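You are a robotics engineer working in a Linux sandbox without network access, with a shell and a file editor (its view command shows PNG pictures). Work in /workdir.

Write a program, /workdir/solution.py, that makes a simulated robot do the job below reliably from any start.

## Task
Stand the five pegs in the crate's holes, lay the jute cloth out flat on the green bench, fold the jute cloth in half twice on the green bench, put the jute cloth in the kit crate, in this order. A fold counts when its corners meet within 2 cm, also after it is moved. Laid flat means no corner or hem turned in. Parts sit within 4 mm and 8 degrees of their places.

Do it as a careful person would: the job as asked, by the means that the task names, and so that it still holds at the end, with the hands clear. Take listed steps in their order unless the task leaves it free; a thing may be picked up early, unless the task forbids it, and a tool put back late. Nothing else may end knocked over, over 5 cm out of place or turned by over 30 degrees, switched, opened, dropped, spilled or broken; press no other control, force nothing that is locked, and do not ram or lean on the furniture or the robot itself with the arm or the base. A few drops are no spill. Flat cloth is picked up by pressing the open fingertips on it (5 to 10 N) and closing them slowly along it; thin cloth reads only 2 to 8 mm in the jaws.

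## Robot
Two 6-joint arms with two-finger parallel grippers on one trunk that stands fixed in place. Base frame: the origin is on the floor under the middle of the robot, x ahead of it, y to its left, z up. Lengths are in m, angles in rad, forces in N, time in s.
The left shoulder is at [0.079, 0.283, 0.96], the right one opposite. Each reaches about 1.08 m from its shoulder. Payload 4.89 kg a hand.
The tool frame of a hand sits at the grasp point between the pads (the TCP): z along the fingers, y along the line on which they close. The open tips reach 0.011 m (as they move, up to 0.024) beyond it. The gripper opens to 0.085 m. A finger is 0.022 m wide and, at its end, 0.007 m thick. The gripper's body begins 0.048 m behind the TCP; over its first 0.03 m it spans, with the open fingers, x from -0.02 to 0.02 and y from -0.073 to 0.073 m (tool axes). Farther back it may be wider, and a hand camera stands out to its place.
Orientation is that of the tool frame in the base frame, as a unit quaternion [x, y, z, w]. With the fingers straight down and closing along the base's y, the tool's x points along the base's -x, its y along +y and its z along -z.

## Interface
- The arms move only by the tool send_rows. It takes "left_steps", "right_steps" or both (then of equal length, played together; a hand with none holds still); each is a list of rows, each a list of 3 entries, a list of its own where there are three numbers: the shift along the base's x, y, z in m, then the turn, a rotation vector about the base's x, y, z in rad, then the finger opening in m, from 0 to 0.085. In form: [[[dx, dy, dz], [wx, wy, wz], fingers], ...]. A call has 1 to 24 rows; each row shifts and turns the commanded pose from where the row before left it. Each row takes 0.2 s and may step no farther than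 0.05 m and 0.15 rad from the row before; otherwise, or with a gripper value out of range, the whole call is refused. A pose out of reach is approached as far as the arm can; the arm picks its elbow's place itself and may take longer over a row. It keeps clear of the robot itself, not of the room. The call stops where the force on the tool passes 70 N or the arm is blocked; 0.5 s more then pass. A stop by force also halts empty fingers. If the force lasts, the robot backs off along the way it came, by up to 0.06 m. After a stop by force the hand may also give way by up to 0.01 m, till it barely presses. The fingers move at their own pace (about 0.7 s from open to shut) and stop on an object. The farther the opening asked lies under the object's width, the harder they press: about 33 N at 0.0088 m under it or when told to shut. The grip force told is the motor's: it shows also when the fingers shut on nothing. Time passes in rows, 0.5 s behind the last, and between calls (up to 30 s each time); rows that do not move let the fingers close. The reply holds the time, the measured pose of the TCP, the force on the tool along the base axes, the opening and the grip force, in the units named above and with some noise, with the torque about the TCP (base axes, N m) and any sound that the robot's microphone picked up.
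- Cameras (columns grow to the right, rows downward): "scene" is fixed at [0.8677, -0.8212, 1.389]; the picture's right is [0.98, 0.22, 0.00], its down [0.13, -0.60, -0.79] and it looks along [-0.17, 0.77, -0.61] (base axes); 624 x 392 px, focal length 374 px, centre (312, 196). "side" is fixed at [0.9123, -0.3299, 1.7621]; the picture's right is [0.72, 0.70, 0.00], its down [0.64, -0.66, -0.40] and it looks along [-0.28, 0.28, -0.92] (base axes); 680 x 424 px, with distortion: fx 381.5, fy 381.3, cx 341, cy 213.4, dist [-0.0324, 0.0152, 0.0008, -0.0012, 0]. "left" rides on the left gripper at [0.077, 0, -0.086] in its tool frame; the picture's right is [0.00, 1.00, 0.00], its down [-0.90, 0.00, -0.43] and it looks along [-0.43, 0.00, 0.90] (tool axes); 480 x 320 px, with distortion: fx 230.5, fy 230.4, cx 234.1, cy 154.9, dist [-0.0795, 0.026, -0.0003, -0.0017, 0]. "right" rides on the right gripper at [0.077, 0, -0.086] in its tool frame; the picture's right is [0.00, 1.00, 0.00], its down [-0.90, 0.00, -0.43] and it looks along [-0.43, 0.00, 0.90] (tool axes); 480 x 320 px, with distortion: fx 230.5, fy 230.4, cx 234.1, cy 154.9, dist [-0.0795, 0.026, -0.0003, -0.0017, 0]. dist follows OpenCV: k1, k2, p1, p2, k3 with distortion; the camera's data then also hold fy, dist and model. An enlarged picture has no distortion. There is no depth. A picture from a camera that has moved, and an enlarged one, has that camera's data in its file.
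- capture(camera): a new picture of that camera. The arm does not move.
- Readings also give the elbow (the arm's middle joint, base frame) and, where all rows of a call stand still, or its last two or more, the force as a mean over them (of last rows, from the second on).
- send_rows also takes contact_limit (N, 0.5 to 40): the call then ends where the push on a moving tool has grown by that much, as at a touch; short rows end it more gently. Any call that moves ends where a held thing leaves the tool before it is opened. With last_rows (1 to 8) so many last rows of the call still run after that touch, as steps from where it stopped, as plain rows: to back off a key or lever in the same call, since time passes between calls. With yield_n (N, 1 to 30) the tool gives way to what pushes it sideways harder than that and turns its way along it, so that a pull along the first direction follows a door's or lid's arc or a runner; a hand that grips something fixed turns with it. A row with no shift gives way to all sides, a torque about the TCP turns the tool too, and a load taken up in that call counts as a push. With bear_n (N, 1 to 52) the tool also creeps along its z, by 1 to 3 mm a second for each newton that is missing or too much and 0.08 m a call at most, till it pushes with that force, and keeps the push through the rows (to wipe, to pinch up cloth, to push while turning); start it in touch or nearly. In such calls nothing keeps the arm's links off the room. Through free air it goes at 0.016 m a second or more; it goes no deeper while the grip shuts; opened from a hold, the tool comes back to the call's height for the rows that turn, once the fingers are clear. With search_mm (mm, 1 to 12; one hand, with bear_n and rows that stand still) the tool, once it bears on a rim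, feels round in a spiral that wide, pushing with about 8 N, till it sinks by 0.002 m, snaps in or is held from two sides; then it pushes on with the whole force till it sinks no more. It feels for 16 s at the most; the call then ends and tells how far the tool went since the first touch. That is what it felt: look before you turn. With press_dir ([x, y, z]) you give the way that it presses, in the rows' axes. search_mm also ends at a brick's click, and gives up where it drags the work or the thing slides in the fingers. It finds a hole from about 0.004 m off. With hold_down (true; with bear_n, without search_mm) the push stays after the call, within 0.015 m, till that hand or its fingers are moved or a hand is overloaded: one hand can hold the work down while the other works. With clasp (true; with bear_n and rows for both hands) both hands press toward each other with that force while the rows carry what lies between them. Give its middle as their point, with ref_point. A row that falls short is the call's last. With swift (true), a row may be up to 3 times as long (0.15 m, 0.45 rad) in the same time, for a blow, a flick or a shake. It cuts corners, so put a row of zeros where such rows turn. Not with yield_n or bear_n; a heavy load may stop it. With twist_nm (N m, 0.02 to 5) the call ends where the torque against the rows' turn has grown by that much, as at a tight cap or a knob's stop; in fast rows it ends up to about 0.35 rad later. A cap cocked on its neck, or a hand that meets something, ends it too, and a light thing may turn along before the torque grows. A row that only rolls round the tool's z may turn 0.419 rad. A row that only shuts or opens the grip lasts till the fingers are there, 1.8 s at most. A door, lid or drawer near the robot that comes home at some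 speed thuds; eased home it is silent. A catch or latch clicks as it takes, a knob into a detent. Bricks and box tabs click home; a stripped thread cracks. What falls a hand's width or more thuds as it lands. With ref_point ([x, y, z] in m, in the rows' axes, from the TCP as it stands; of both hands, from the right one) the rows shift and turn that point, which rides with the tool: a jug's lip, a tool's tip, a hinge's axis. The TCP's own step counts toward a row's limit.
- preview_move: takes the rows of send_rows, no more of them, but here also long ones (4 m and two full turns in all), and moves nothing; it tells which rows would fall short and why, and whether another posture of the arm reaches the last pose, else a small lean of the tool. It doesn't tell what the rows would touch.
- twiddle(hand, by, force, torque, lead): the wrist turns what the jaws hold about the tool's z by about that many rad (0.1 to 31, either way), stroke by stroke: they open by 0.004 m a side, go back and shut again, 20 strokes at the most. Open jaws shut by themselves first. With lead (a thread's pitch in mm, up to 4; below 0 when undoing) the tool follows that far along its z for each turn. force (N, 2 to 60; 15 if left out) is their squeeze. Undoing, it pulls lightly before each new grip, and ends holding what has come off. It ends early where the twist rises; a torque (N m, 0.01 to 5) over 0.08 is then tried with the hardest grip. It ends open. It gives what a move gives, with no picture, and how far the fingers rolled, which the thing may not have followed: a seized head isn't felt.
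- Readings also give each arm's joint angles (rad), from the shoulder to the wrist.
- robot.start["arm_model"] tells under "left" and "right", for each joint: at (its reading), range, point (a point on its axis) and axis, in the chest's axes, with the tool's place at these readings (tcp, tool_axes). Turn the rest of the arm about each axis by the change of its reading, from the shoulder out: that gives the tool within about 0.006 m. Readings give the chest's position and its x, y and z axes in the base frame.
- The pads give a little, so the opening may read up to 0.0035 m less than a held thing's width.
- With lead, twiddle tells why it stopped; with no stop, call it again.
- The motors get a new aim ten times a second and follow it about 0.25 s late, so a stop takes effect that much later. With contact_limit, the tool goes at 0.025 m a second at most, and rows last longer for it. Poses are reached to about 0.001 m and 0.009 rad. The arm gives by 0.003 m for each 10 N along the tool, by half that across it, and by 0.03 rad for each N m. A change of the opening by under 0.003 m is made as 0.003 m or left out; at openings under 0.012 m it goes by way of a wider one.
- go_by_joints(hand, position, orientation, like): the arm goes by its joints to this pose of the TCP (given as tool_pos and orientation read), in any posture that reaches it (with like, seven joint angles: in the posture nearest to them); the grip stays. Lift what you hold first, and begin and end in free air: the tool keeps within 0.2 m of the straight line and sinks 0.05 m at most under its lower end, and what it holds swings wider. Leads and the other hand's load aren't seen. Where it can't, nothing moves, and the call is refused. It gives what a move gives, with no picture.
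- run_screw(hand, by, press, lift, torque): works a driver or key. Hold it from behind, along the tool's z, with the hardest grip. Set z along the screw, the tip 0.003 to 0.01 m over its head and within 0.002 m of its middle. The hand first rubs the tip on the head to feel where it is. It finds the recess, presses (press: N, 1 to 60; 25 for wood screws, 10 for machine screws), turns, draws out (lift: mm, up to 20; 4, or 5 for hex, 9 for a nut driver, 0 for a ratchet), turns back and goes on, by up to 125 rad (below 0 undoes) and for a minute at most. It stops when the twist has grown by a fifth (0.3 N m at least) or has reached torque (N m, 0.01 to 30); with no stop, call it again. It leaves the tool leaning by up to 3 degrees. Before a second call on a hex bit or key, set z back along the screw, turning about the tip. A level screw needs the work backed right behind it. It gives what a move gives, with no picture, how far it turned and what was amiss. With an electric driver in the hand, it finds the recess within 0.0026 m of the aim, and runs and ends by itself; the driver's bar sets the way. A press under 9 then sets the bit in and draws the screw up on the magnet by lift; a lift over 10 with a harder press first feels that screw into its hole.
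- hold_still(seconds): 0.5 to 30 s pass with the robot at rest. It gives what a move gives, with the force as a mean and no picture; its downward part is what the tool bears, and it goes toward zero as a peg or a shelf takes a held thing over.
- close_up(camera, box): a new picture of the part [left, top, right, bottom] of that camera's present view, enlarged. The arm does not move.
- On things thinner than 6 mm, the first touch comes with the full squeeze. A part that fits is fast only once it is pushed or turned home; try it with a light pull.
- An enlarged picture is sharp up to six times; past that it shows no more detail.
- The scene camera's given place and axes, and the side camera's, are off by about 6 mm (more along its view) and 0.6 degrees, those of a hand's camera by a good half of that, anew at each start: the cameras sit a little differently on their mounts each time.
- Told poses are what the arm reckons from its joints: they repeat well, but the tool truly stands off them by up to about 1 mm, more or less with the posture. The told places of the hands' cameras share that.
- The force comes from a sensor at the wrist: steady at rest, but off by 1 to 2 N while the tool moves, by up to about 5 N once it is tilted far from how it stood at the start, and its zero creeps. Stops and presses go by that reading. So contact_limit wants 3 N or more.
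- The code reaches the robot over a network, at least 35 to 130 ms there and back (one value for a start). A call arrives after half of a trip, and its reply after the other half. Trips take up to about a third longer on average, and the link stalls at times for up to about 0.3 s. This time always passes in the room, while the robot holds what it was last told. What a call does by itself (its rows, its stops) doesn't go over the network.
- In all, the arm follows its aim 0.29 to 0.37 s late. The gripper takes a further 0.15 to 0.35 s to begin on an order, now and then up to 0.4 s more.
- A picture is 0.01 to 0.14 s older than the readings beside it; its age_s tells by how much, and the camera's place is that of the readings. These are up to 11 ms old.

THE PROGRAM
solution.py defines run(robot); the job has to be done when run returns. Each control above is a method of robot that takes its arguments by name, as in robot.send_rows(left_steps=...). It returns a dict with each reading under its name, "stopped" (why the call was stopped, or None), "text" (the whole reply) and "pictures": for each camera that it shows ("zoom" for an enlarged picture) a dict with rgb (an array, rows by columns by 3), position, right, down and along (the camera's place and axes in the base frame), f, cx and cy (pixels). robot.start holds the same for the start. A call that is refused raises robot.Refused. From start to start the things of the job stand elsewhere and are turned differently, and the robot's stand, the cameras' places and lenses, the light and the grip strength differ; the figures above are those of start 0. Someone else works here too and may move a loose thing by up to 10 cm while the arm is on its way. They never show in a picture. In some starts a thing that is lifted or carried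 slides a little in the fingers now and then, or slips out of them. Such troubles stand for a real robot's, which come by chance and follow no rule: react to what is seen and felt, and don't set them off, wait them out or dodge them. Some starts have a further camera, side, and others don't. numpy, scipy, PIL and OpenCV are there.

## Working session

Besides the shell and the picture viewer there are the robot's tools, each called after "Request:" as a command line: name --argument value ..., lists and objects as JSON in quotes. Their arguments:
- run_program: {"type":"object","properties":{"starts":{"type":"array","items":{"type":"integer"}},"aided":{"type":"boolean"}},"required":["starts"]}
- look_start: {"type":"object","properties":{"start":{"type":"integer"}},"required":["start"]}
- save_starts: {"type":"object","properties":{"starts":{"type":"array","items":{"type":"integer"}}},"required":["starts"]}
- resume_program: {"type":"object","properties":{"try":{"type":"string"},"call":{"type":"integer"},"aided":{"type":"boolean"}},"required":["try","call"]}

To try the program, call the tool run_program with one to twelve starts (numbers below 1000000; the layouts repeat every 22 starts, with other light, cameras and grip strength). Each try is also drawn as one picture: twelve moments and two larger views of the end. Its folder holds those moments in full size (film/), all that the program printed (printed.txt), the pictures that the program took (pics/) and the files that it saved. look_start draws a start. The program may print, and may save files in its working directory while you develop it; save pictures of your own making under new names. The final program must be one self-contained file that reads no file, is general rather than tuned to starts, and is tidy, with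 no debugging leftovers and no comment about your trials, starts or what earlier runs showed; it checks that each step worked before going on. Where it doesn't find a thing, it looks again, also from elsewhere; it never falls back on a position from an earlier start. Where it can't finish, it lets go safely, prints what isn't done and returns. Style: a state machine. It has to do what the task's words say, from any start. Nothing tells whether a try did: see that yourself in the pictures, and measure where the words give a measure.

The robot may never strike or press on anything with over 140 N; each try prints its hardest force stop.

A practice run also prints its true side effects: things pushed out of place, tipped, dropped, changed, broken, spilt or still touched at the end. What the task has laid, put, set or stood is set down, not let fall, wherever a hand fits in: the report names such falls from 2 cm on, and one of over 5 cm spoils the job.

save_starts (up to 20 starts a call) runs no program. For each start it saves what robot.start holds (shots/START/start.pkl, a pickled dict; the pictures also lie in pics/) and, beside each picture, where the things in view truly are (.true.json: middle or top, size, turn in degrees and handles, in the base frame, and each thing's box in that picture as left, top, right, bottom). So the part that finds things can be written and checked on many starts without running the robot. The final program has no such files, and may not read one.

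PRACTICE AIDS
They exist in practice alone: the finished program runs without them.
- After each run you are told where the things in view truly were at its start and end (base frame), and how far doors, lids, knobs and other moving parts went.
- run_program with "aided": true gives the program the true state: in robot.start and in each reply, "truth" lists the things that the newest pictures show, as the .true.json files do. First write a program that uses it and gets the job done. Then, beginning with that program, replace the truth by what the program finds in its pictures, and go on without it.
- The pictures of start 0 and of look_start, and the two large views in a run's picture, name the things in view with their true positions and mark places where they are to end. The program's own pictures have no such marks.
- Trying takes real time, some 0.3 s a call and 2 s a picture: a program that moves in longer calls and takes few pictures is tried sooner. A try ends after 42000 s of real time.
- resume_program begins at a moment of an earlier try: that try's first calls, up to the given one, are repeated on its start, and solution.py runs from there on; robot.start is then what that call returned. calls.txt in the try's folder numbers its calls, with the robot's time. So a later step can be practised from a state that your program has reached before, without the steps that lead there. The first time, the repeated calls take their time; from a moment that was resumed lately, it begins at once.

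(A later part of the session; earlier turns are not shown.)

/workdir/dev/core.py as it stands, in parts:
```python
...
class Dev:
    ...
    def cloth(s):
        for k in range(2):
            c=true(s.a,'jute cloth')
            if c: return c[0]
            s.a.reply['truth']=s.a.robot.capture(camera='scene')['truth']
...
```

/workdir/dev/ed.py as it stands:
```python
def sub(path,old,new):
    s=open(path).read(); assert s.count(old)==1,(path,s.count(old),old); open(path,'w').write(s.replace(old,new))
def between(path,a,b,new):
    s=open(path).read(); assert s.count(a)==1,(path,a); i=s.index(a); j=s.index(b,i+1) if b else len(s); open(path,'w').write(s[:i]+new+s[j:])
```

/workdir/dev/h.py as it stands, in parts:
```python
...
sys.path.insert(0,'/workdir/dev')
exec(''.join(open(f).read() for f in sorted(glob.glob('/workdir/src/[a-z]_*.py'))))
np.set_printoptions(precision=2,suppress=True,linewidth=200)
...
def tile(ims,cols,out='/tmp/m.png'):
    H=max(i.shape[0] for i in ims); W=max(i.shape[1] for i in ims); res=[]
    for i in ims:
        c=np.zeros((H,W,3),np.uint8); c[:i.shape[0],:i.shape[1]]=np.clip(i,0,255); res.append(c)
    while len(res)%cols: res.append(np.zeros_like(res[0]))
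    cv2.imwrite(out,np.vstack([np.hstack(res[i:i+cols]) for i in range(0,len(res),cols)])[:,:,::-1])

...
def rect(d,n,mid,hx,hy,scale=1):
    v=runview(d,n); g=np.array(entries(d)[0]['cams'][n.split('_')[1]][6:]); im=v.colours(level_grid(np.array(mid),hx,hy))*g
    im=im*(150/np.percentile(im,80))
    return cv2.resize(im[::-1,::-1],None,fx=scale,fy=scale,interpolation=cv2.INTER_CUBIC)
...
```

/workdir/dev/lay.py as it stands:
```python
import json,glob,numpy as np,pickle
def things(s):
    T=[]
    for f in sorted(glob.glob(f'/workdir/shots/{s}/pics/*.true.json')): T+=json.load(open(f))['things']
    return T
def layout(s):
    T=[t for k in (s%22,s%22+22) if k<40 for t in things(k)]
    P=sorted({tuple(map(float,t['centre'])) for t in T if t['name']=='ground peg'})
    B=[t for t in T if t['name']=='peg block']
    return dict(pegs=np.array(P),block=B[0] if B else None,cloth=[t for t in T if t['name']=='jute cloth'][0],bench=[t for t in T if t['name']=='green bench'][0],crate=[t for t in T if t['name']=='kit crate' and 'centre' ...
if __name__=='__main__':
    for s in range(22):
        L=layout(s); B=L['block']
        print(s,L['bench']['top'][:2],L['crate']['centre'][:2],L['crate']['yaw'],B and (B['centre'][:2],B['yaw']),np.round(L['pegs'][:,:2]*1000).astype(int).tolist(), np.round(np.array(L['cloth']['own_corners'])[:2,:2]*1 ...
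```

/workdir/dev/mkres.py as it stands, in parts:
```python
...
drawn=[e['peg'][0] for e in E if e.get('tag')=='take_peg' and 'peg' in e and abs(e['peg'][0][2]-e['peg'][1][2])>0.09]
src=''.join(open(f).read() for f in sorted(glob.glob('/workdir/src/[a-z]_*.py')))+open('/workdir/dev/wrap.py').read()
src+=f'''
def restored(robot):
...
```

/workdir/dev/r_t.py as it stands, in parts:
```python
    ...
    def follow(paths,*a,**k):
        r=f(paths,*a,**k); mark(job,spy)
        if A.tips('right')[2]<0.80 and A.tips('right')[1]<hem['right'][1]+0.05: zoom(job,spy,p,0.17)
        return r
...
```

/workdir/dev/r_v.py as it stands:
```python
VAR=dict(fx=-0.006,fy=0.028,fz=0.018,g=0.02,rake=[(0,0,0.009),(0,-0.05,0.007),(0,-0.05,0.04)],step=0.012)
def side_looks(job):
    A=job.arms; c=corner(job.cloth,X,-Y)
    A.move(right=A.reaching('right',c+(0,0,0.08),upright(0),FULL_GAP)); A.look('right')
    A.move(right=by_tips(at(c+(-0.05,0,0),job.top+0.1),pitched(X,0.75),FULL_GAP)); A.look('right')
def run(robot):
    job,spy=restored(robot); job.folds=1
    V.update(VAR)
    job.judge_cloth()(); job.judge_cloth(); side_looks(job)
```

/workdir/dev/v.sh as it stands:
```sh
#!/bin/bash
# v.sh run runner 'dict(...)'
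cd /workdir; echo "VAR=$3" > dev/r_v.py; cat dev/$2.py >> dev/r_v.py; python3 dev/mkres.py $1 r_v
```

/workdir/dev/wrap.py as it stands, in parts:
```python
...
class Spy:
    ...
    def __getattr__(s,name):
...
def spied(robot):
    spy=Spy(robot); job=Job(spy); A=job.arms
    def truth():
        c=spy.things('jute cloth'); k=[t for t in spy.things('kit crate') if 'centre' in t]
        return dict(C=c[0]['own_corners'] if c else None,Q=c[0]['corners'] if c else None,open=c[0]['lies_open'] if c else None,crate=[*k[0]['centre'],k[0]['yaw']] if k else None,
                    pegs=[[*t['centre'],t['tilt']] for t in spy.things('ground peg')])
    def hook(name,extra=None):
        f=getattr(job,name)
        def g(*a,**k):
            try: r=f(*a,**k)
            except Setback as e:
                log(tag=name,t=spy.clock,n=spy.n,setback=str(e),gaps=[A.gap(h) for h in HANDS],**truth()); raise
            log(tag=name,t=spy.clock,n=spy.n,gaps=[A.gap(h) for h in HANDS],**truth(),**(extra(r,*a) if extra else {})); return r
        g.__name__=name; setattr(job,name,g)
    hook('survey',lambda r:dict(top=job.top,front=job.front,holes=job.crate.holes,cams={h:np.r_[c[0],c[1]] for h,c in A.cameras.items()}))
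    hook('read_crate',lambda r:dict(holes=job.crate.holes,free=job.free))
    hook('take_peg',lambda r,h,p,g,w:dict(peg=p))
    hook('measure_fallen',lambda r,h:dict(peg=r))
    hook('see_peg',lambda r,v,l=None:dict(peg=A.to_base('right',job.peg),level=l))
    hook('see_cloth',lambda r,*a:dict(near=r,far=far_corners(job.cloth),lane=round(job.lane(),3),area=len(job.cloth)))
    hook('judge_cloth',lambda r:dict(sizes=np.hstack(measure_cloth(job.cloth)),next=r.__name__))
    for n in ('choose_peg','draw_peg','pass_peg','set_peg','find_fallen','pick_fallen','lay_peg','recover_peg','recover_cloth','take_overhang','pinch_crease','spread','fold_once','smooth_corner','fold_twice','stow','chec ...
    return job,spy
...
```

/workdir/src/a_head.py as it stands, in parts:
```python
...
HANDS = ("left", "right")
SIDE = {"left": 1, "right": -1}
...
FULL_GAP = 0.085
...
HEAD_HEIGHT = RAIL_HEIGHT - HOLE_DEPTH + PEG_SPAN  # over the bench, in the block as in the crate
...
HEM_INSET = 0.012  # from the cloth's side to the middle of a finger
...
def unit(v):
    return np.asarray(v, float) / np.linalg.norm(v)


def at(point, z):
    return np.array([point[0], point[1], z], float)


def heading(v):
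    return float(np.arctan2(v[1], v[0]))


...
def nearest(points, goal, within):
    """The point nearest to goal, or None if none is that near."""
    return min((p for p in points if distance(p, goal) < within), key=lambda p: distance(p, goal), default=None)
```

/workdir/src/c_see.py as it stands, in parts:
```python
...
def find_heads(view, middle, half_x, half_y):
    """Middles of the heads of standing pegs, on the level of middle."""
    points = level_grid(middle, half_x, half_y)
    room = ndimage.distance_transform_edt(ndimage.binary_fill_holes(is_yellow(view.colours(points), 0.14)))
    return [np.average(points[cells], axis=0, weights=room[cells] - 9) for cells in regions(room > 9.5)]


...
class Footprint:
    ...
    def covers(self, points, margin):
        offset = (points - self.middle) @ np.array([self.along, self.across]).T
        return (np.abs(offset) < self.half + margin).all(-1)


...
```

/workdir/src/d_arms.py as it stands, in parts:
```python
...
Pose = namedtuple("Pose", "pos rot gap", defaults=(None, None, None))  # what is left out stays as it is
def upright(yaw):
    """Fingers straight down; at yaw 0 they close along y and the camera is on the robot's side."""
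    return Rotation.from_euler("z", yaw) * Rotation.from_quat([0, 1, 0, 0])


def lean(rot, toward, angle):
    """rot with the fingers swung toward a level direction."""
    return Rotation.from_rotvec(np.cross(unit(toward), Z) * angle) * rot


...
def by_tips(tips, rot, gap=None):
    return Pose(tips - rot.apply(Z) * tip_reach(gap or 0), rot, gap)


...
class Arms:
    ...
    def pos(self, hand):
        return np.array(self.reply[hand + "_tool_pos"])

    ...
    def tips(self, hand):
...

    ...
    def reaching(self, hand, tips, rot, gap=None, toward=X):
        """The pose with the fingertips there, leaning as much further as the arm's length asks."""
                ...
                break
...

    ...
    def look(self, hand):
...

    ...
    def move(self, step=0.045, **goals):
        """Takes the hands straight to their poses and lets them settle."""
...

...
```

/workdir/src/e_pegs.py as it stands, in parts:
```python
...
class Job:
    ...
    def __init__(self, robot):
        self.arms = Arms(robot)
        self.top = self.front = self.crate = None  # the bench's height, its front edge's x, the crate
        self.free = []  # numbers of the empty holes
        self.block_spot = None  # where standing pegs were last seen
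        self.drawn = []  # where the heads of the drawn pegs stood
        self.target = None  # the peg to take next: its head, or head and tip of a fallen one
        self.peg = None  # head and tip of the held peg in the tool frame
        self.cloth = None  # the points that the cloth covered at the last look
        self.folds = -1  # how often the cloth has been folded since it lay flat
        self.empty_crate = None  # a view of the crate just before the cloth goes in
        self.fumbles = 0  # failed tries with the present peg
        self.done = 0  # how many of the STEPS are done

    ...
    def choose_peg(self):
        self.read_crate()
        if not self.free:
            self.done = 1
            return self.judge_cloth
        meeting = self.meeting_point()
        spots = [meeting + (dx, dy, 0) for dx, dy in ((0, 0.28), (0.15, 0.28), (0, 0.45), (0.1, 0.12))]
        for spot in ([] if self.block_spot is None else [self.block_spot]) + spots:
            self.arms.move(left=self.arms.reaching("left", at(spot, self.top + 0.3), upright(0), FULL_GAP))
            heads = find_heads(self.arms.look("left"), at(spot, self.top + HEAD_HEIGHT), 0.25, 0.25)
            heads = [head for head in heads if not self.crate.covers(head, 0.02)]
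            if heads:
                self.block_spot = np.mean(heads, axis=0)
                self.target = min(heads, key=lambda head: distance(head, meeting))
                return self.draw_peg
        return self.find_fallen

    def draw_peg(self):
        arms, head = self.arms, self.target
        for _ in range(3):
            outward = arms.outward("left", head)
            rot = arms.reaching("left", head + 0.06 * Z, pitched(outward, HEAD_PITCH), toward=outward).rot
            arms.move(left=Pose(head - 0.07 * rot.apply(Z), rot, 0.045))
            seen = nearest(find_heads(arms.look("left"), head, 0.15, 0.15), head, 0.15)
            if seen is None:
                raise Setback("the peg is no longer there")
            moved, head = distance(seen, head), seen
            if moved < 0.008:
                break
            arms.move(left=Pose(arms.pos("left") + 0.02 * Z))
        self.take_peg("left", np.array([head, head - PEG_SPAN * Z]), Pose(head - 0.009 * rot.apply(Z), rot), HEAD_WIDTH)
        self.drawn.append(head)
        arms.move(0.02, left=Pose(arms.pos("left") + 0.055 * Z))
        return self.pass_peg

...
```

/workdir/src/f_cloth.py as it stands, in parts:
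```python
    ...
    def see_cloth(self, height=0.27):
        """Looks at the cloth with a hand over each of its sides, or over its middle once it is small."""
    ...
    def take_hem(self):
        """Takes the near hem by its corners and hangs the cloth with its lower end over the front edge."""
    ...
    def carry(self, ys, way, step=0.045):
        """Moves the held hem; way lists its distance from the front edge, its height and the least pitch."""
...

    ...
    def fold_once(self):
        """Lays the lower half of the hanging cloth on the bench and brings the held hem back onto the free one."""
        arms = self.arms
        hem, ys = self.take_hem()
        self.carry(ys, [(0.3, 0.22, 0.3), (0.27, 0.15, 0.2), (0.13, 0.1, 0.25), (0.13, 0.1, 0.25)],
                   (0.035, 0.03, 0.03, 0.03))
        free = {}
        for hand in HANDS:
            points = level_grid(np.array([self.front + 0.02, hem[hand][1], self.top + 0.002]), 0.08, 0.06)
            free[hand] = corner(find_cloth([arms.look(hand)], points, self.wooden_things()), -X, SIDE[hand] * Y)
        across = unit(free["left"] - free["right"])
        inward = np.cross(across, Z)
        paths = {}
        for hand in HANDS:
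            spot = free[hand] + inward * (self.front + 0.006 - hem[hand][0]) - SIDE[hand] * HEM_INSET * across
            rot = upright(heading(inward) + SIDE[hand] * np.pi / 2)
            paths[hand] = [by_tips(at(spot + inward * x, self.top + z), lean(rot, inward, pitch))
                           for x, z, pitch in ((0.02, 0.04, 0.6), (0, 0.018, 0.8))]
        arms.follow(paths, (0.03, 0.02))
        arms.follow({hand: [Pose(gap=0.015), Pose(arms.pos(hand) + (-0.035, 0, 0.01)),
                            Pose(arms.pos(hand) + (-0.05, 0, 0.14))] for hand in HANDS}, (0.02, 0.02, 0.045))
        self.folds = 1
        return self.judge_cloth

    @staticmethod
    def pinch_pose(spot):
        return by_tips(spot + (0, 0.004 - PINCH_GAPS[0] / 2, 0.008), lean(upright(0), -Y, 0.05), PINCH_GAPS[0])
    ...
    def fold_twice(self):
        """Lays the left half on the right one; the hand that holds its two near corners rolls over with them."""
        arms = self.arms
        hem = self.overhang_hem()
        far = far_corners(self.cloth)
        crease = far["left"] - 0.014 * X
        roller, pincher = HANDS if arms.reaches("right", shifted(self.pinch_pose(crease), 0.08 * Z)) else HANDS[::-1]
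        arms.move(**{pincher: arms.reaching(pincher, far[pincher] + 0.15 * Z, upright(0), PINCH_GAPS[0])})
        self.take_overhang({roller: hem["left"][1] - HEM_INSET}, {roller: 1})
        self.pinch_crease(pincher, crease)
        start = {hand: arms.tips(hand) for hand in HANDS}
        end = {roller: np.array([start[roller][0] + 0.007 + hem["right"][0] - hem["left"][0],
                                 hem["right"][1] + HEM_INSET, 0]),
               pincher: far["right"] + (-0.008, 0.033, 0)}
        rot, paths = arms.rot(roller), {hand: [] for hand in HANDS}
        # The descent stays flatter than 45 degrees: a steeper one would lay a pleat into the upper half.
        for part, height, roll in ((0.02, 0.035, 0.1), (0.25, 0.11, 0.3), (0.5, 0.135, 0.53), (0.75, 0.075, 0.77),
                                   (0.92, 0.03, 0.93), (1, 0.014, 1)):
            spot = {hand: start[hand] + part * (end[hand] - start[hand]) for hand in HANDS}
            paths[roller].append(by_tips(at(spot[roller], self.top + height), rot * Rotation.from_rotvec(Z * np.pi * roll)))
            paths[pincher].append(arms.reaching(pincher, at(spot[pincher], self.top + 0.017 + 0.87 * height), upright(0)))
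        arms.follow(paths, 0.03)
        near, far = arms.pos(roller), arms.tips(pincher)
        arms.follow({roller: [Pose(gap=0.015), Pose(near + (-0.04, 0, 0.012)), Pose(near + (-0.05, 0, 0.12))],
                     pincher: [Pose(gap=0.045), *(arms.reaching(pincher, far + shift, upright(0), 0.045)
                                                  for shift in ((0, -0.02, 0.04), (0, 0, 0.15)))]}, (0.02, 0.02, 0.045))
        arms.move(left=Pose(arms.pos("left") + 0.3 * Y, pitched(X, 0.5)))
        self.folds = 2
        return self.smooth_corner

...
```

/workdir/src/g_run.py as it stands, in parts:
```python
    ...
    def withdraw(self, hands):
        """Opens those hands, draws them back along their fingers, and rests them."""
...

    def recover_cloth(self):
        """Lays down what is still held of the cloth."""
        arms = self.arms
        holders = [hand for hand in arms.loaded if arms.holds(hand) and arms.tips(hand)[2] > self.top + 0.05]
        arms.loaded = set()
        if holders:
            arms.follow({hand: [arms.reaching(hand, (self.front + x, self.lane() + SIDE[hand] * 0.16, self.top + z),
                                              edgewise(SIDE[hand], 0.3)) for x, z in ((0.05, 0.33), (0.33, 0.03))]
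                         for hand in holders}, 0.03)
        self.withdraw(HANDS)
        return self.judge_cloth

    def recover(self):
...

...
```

View /tmp/m.png

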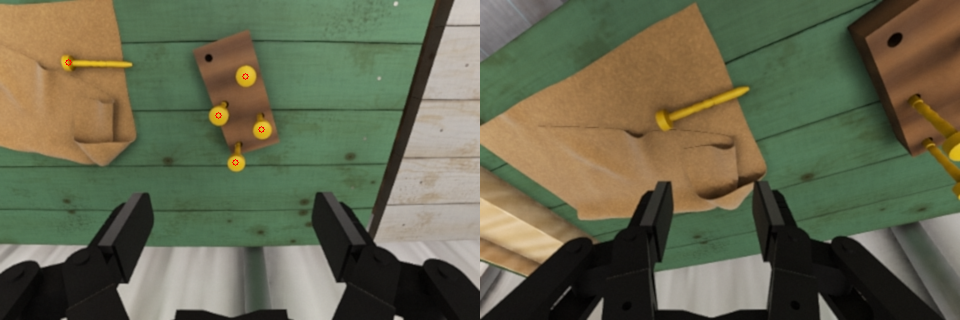

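```bash
cd /workdir && cat > /tmp/e.py <<'E'
exec(open('/workdir/dev/ed.py').read())
A,C,D,P,F,G=['/workdir/src/'+n+'.py' for n in 'a_head c_see d_arms e_pegs f_cloth g_run'.split()]
between(P,'''            self.arms.move(left=self.arms.reaching("left", at(spot, self.top + 0.3)''',"            if heads:",'''            heads = self.see_standing(spot)
''')
sub(P,"    def draw_peg(self):",'''    def see_standing(self, spot):
        """The heads of the pegs that stand near spot: unlike lying ones, they show at one place from two sides."""
        arms, sights = self.arms, []
        for shift in (0.035 * Y, -0.035 * Y):
            arms.move(left=arms.reaching("left", at(spot + shift, self.top + 0.3), upright(0), FULL_GAP))
            sights.append(find_heads(arms.look("left"), at(spot, self.top + HEAD_HEIGHT), 0.25, 0.25))
        return [head for head in sights[1]
                if nearest(sights[0], head, 0.007) is not None and not self.crate.covers(head, 0.02)]

    def draw_peg(self):''')
sub(P,"        self.empty_crate = None","        self.way_back = {}  # for each hand, the poses of a second fold that is under way\n        self.empty_crate = None")
between(F,'''        across = unit(free["left"] - free["right"])''',"    @staticmethod\n    def pinch_pose",'''        self.lay_hem(hem, free)
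        self.folds = 1
        return self.judge_cloth

    def lay_hem(self, taken, places):
        """Lays the held corners, which were taken where taken says, on those places and lets go."""
        arms, paths = self.arms, {}
        across = unit(places["left"] - places["right"])
        inward = np.cross(across, Z)
        for hand in HANDS:
            spot = places[hand] + inward * (self.front + 0.006 - taken[hand][0]) - SIDE[hand] * HEM_INSET * across
            rot = upright(heading(inward) + SIDE[hand] * np.pi / 2)
            paths[hand] = [by_tips(at(spot + inward * x, self.top + z), lean(rot, inward, pitch))
                           for x, z, pitch in ((0.02, 0.04, 0.6), (0, 0.018, 0.8))]
        arms.follow(paths, (0.03, 0.02))
        arms.follow({hand: [Pose(gap=0.015), Pose(arms.pos(hand) + (-0.035, 0, 0.01)),
                            Pose(arms.pos(hand) + (-0.05, 0, 0.14))] for hand in HANDS}, (0.02, 0.02, 0.045))

    def lay_again(self):
        """Hangs the once folded cloth from its four corners and lays it down afresh."""
        self.see_cloth()
        hem, ys = self.take_hem()
        self.carry(ys, [(0.26, 0.26, 0.2), (0.25, 0.2, 0.2), (0.13, 0.1, 0.25)], (0.035, 0.02, 0.03))
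        self.lay_hem(hem, {hand: hem[hand] + 0.045 * X for hand in HANDS})
        return self.judge_cloth

''')
sub(F,'hem["right"][1] + HEM_INSET, 0]),','hem["right"][1] + HEM_INSET + 0.001, 0]),')
between(F,"        # The descent stays","            spot = {hand: start",'''        # The way ends low and level, which draws the upper half taut: a steep descent would lay a pleat into it.
        for part, height, roll in ((0.02, 0.035, 0.1), (0.25, 0.11, 0.3), (0.5, 0.13, 0.55), (0.72, 0.065, 0.8),
                                   (0.85, 0.024, 0.95), (1, 0.016, 1)):
''')
sub(F,"        arms.follow(paths, 0.03)\n",'''        self.way_back = {hand: [*paths[hand][::-1], Pose(arms.pos(hand) + 0.005 * Z, arms.rot(hand))] for hand in HANDS}
        arms.follow(paths, 0.03)
        self.way_back = {}
''')
between(G,"    def recover_cloth(self):","        holders = ",'''    def recover_cloth(self):
        """Undoes a second fold that was cut short, or else lays down what is still held of the cloth."""
        arms = self.arms
        if self.way_back:
            way, self.way_back, arms.loaded = self.way_back, {}, set()
            passed = min(sum(pose.pos[1] > arms.pos(hand)[1] for pose in way[hand]) for hand in HANDS)
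            arms.follow({hand: way[hand][-max(passed, 1):] for hand in HANDS}, 0.025)
            self.withdraw(HANDS)
            return self.lay_again
''')
sub('/workdir/dev/wrap.py',"'spread','fold_once'","'spread','lay_again','fold_once'")
E
python3 /tmp/e.py; cat > dev/r_slip.py <<'E'
def run(robot):
    """lets the pincher go at a part of the way that depends on the start"""
    job,spy=restored(robot); job.folds=1; A=job.arms
    send=spy.__getattr__('send_rows'); st={'done':False}
    def send_rows(**k):
        if job.way_back and not st['done']:
            st['done']=True; h=max(HANDS,key=lambda h:A.tips(h)[0]); n=VAR
            k={a:v[:n] for a,v in k.items()}; r=send(**k)
            z=[[0,0,0],[0,0,0]]; send(**{h+'_steps':[z+[0.03]]*3+[[[0,0,0.02],[0,0,0],0.03]]}); r=send(**{h+'_steps':[z+[0]]*4})
            r['text']+=f' stopped in row {n}'; return r
        return send(**k)
    spy.send_rows=send_rows
    state=job.judge_cloth
    for _ in range(12):
        try: state=state()
        except Setback as e: print(state.__name__,e); state=job.recover()
        if state is None: break
E
dev/v.sh 032_start76 r_slip 12; python3 dev/lg.py 032_start76 judge_cloth
```

```text
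 229.9 n156 judge_cloth gaps [84.8 85.3] crate [ 817. -371.] -90.0 sizes [221.  224.8 344.6 432.2   8.9] -> spread
 266.6 n172 judge_cloth gaps [85.3 85.3] crate [ 817. -371.] -90.0 sizes [439.9 437.7 354.2 357.    5.1] -> fold_once
 303.8 n190 judge_cloth gaps [85.3 85.3] crate [ 817. -371.] -90.0 sizes [217.9 222.6 357.1 361.    5.1] -> fold_twice
 357.8 n212 judge_cloth gaps [85.3 85.3] crate [ 817. -371.] -90.0 sizes [231.5 215.3 177.1 178.8   6.4] -> draw_onto_bench
 366.4 n217 judge_cloth gaps [85.3 85.3] crate [ 817. -371.] -90.0 sizes [232.5 219.5 176.2 178.7   5.8] -> stow
```

Request:
resume_program --try "runs/032_start76" --call 187 --aided true

```text
start 76: the program ran to its end; ended at 461 s after 74 calls; force stops 0; side effects: none; picture: runs/033_start76/film.png
truly, at the start (base frame, m): ground peg middle [0.715, 0.261, 0.798], turned -109.0 degrees; ground peg middle [0.764, 0.295, 0.798], turned -109.0 degrees; ground peg middle [0.783, 0.238, 0.798], turned -109.0 degrees; ground peg middle [0.832, 0.272, 0.798], turned -109.0 degrees; ground peg middle [0.851, 0.215, 0.798], turned -109.0 degrees; jute cloth middle [0.838, 0.038, 0.744], its own corners [[0.709, 0.209, 0.741], [0.681, -0.134, 0.742], [0.72, -0.035, 0.742], [0.841, 0.108, 0.744]], 55% lying open; green bench top [0.86, -0.01, 0.74], turned -90.0 degrees; kit crate top [0.839, -0.37, 0.745], turned -90.0 degrees; kit crate middle [0.82, -0.37, 0.76], turned -90.0 degrees; peg block middle [0.793, 0.262, 0.757], turned -109.0 degrees
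truly, at the end (base frame, m): ground peg middle [0.676, -0.37, 0.798], turned 80.0 degrees; ground peg middle [0.675, -0.274, 0.798], turned 79.0 degrees; ground peg middle [0.676, -0.467, 0.798], turned 81.0 degrees; ground peg middle [0.676, -0.322, 0.798], turned 80.0 degrees; ground peg middle [0.676, -0.419, 0.798], turned 80.0 degrees; jute cloth middle [0.71, -0.122, 0.745], its own corners [[0.6, -0.196, 0.752], [0.619, -0.216, 0.741], [0.614, -0.214, 0.743], [0.596, -0.195, 0.753]], 27% lying open; green bench top [0.86, -0.01, 0.74], turned -90.0 degrees; kit crate top [0.837, -0.371, 0.745], turned -90.0 degrees; peg block middle [0.793, 0.262, 0.757], turned -109.0 degrees; kit crate middle [0.817, -0.371, 0.76], turned -90.0 degrees
fold_twice the left hand lost its hold
```

```bash
cd /workdir && python3 dev/lg.py 033_start76 | cut -c1-210 | grep -v "^ *0.0" | sed 's/crate \[[^]]*\] -90.0//' | head -60; cat > /tmp/a.py <<'E'
exec(open('/workdir/dev/h.py').read())
d='033_start76'
F=[os.path.basename(f)[:-4] for f in sorted(glob.glob(f'/workdir/runs/{d}/pics/*_right.png'))]
tile([rect(d,f,(0.71,-0.02,0.744),0.17,0.24,0.75) for f in F[1:]],4)
E
python3 /tmp/a.py
```

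```text
 303.8 n  3 see_cloth gaps [85.3 85.3]  near [ 612.6  163.8  612.3 -193.4] far [ 830.5  158.7  834.5 -201.3] lane -0.018 area 76593
            C [[614, 163, 741], [617, -193, 741], [613, -190, 745], [615, 164, 742]] open 0.51
 303.8 n  3 judge_cloth gaps [85.3 85.3]  sizes [218.  222.4 357.2 360.    5.2] -> fold_twice
 315.4 n  9 see_cloth gaps [85.3 85.3]  near [ 566.8  161.   565.2 -196.1] far [ 779.5  157.7  784.5 -203.3] lane -0.018 area 74202
            C [[567, 159, 730], [569, -197, 735], [563, -194, 737], [566, 160, 734]] open 0.51
 324.6 n 12 take_overhang gaps [39.7  2.3]
            C [[563, 157, 752], [569, -197, 735], [564, -195, 737], [563, 157, 753]] open 0.51
 330.2 n 14 pinch_crease gaps [8.8 2.3]
            C [[562, 157, 752], [573, -195, 739], [568, -192, 742], [562, 157, 753]] open 0.5
 337.7 n 17 fold_twice gaps [0.  2.3] SETBACK the left hand lost its hold 
            C [[567, 12, 874], [575, -205, 739], [570, -203, 742], [565, 11, 872]] open 0.34
 351.0 n 23 recover_cloth gaps [85.3 85.3] 
 352.9 n 26 see_cloth gaps [85.3 85.3]  near [ 575.4  165.4  564.8 -192.6] far [ 761.5   54.7  781.5 -199.3] lane -0.018 area 59313
            C [[578, 161, 712], [569, -195, 733], [564, -192, 735], [571, 160, 717]] open 0.39
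 363.8 n 32 see_cloth gaps [85.3 84.8]  near [ 570.8  154.9  564.2 -196. ] far [ 753.5   57.7  778.5 -189.3] lane -0.018 area 55436
            C [[578, 155, 700], [567, -199, 731], [562, -196, 731], [571, 155, 707]] open 0.38
 372.9 n 34 take_overhang gaps [6.7 2.7] 
            C [[584, 155, 724], [560, -190, 752], [554, -185, 756], [582, 152, 737]] open 0.4
 386.9 n 39 lay_again gaps [15.5 14.5] 
 390.4 n 42 see_cloth gaps [84.8 84.8]  near [ 606.1  181.8  600.7 -195.7] far [ 798.5  168.7  821.5 -194.3] lane -0.018 area 73889
            C [[642, 154, 741], [605, -196, 741], [601, -190, 743], [609, 154, 742]] open 0.49
 390.4 n 42 judge_cloth gaps [84.8 84.8]  sizes [192.9 220.9 377.5 363.7   9.6] -> fold_twice
 402.0 n 48 see_cloth gaps [84.8 84.8]  near [ 566.7  144.   564.4 -204.1] far [ 755.5  160.7  783.5 -203.3] lane -0.018 area 68209
            C [[599, 141, 741], [568, -207, 735], [563, -202, 737], [578, 135, 732]] open 0.47
 411.3 n 51 take_overhang gaps [ 4.4 38.9] 
            C [[598, 142, 740], [568, -207, 735], [563, -202, 737], [575, 133, 745]] open 0.46
 417.6 n 53 pinch_crease gaps [4.4 2.7]
            C [[598, 142, 740], [570, -206, 736], [565, -201, 738], [574, 133, 745]] open 0.45
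 431.3 n 57 fold_twice gaps [15.1 44.7] 
            C [[551, -197, 722], [567, -217, 729], [564, -214, 727], [547, -196, 719]] open 0.27
 433.6 n 59 see_cloth gaps [85.3 84.8]  near [ 534.9  -43.8  561.5 -217.2] far [ 765.5  -34.3  774.5 -208.3] lane -0.018 area 38215
            C [[551, -197, 722], [567, -217, 729], [564, -214, 727], [547, -196, 719]] open 0.27
 442.1 n 62 smooth_corner gaps [85.3  0. ] 
 444.2 n 64 see_cloth gaps [85.3 85.3]  near [ 536.8  -40.9  563.6 -217.6] far [ 767.5  -40.3  770.5 -214.3] lane -0.018 area 37780
            C [[552, -196, 717], [566, -216, 725], [564, -213, 723], [547, -195, 714]] open 0.26
 444.2 n 64 judge_cloth gaps [85.3 85.3]  sizes [230.7 207.  178.7 174.   12.2] -> draw_onto_bench
 450.9 n 67 draw_onto_bench gaps [85.3 85.3] 
            C [[591, -196, 752], [609, -216, 741], [605, -213, 743], [587, -195, 753]] open 0.27
 453.0 n 69 see_cloth gaps [85.3 85.3]  near [ 584.5  -34.3  585.5 -207.3] far [ 820.5  -39.3  821.5 -213.3] lane -0.018 area 41024
            C [[591, -196, 752], [609, -216, 741], [605, -213, 743], [587, -195, 753]] open 0.27
 453.0 n 69 judge_cloth gaps [85.3 85.3]  sizes [236.1 236.1 173.  174.   12.4] -> draw_onto_bench
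 459.1 n 72 draw_onto_bench gaps [85.3 85.3] 
            C [[600, -196, 752], [619, -216, 741], [614, -214, 743], [596, -195, 753]] open 0.27
 461.2 n 74 see_cloth gaps [85.3 85.3]  near [ 592.3  -35.4  594.  -210.6] far [ 829.5  -39.3  830.5 -213.3] lane -0.018 area 41205
            C [[600, -196, 752], [619, -216, 741], [614, -214, 743], [596, -195, 753]] open 0.27
 461.2 n 74 judge_cloth gaps [85.3 85.3]  sizes [237.3 236.6 175.2 174.   15.9] -> stow
```

View /tmp/m.png

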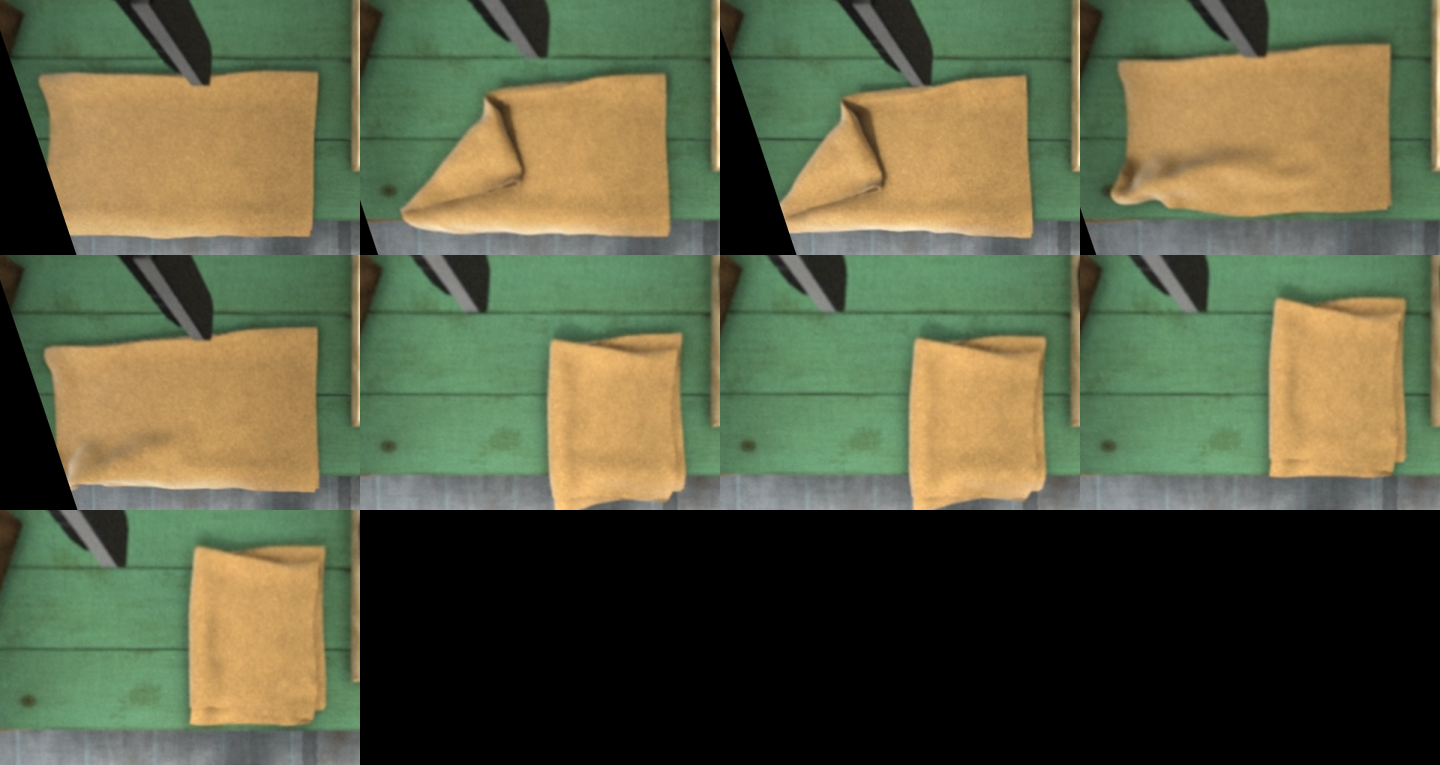

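```bash
cd /workdir; ls; cat build.sh; wc -l src/*; cat src/a_head.py src/b_view.py
```

```text
build.sh
dev
pics
runs
shots
solution.py
src
src_bak_026
start0
#!/bin/bash
cd /workdir
if [ -z "$1" ]; then cat src/[a-z]_*.py > solution.py; else cat src/[a-z]_*.py dev/wrap.py dev/$1.py > solution.py; fi
python3 -c "import ast;ast.parse(open('solution.py').read())" && wc -l solution.py
   71 src/a_head.py
   75 src/b_view.py
  215 src/c_see.py
  166 src/d_arms.py
  300 src/e_pegs.py
  265 src/f_cloth.py
   95 src/g_run.py
 1187 total
"""Stands five pegs in the crate's holes, spreads the jute cloth, folds it twice and lays it in the crate.

The left hand draws each peg by its head and passes it to the right hand, which sets it.  Whenever the
cloth has to be lifted it is first slid a little over the bench's front edge, so that the jaws can take
it by its faces without curling a corner.  Every place comes from the pictures of the two hand cameras;
the bench is taken to stand square to the robot.
"""
import re
from collections import Counter, namedtuple
from contextlib import suppress
from itertools import combinations

import cv2
import numpy as np
from scipy import ndimage, optimize
from scipy.spatial.transform import Rotation

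STEPS = ("stand the pegs in the crate", "lay the cloth flat", "fold it once", "fold it twice", "put it in the crate")
HANDS = ("left", "right")
SIDE = {"left": 1, "right": -1}
X, Y, Z = np.eye(3)

# Sizes of the robot and of the things, in metres.
FULL_GAP = 0.085
ARM_LENGTH, WRIST_OFFSET, WRIST_LINK, HAND_LENGTH = 0.805, 0.133, 0.1, 0.242
PEG_COUNT = 5
PEG_SPAN = 0.101  # from the middle of the head to the tip
HEAD_WIDTH, SHAFT_WIDTH = 0.024, 0.009
HOLE_PITCH, HOLE_DEPTH, RAIL_HEIGHT = 0.048, 0.035, 0.040
HEAD_HEIGHT = RAIL_HEIGHT - HOLE_DEPTH + PEG_SPAN  # over the bench, in the block as in the crate
CRATE_LENGTH, CRATE_WIDTH, RAIL_WIDTH, CRATE_WALL = 0.33, 0.24, 0.044, 0.006
CLOTH_LENGTH, CLOTH_WIDTH = 0.436, 0.355
CLOTH_SHAPES = ((CLOTH_LENGTH, CLOTH_WIDTH), (CLOTH_LENGTH / 2, CLOTH_WIDTH), (CLOTH_LENGTH / 2, CLOTH_WIDTH / 2))
BLOCK_RIM = 0.022  # from a peg to the block's side

# How things are held: lengths in metres, angles in radians.
HEAD_PITCH = 0.3  # between the left hand and a peg that it draws
SHAFT_PITCH = 0.9  # between the right hand and a peg that it sets
SHAFT_GRIP = 0.045  # from the head to the right hand's grip
EDGE_PITCH = 1.15  # of a hand that takes cloth at the bench's edge
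OVERHANG = 0.024
HEM_INSET = 0.012  # from the cloth's side to the middle of a finger
PINCH_GAPS = (0.039, 0.033, 0.026, 0.02, 0.014, 0)

MOST_SETBACKS, MOST_VISITS = 8, 16  # in the whole job, and to one state


class Setback(Exception):
    """A step did not work out; the job looks again and goes on from what it finds."""


def unit(v):
    return np.asarray(v, float) / np.linalg.norm(v)


def at(point, z):
    return np.array([point[0], point[1], z], float)


def heading(v):
    return float(np.arctan2(v[1], v[0]))


def distance(a, b):
    return np.linalg.norm(np.subtract(a, b), axis=-1)


def nearest(points, goal, within):
    """The point nearest to goal, or None if none is that near."""
    return min((p for p in points if distance(p, goal) < within), key=lambda p: distance(p, goal), default=None)


# ---------------------------------------------------------------- cameras

class View:
    """A picture with its camera.

    mount is the camera's shift and turn from its told place, in its own axes.  Colours are given
    relative to green, the bench's colour in this camera, which takes out the light and the colour cast.
    """

    def __init__(self, picture, mount=np.zeros(6), green=1.0):
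        told = np.array([picture["right"], picture["down"], picture["along"]], float)
        self.rgb = (np.asarray(picture["rgb"]) / green).astype(np.float32)
        self.pos = np.asarray(picture["position"], float) + mount[:3] @ told
        self.axes = Rotation.from_rotvec(mount[3:]).as_matrix().T @ told
        self.focus = np.array([picture["f"], picture.get("fy", picture["f"])], float)
        self.centre = np.array([picture["cx"], picture["cy"]], float) - 0.5
        self.dist = picture.get("dist", np.zeros(5))

    def pixels(self, points):
        local = (points - self.pos) @ self.axes.T
        x, y = np.moveaxis(local[..., :2] / np.maximum(local[..., 2:], 1e-3), -1, 0)
        k1, k2, p1, p2, k3 = self.dist
        r2 = np.minimum(x * x + y * y, 3.0)
        radial = 1 + r2 * (k1 + r2 * (k2 + r2 * k3))
        bent = np.stack([x * radial + 2 * p1 * x * y + p2 * (r2 + 2 * x * x),
                         y * radial + 2 * p2 * x * y + p1 * (r2 + 2 * y * y)], -1)
        return np.clip(bent, -9, 9) * self.focus + self.centre

    def colours(self, points):
        """The colours at a two-dimensional array of points; black where they are out of the picture."""
        return cv2.remap(self.rgb, self.pixels(points).astype(np.float32), None, cv2.INTER_LINEAR)

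    def ray(self, point):
        return self.pos, unit(point - self.pos)

    def hide_fingers(self, pos, rot):
        """Blacks out the corners of the picture in which the fully open fingers stand."""
        tips = pos + rot.apply([(0.012, side * (FULL_GAP / 2 - 0.006), 0.012) for side in (-1, 1)])
        (left, row), (right, _) = self.pixels(tips).astype(int)
        self.rgb[row:, :left] = self.rgb[row:, right:] = 0


def mount_error(picture, pos, rot):
    """How a hand's camera sits off its told place, from the outline of the fully open pads."""
    stretches = (((-0.011, 0, -0.012), (-0.011, 0, 0.006), (-1, 0, 0)),
                 ((-0.006, 0, 0.0112), (0.006, 0, 0.0112), (0, 0, 1)),
                 ((0.0103, 0.001, 0.0093), (0.0103, 0.006, 0.0093), (0.4, 0, 0.3)))
    inner, outer = (pos + rot.apply([(point + Y * FULL_GAP / 2 + side * np.array(out)) * (1, finger, 1)
                                     for first, last, out in stretches for finger in (-1, 1)
                                     for point in np.linspace(first, last, 10)]) for side in (-0.001, 0.001))

    def contrast(view, shifts):
        moved = -shifts[:, None] @ view.axes
        step = np.abs(view.colours(inner + moved) - view.colours(outer + moved)).sum(-1)
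        return np.sqrt(step).sum(-1)

    def mount(values):
        return np.r_[values[:3], 0, 0, 20 * values[3]]

    shifts = np.mgrid[-9:10, -9:10, -14:15].reshape(3, -1).T * 0.001
    rough = np.r_[shifts[np.argmax(contrast(View(picture), shifts))], 0]
    fit = optimize.minimize(lambda values: -contrast(View(picture, mount(values)), np.zeros((1, 3)))[0], rough,
                            method="Nelder-Mead",
                            options={"initial_simplex": rough + 0.0005 * np.eye(5, 4), "xatol": 2e-5, "fatol": 0.1})
    return mount(fit.x)


def bench_green(pictures):
    pixels = np.concatenate([np.reshape(p["rgb"], (-1, 3)) for p in pictures]).astype(float)
    green = pixels[pixels[:, 1] > 1.12 * np.maximum(pixels[:, 0], pixels[:, 2]) + 3]
    if len(green) < len(pixels) / 50:
        raise Setback("the green bench is not in sight")
    return np.median(green, axis=0)
```

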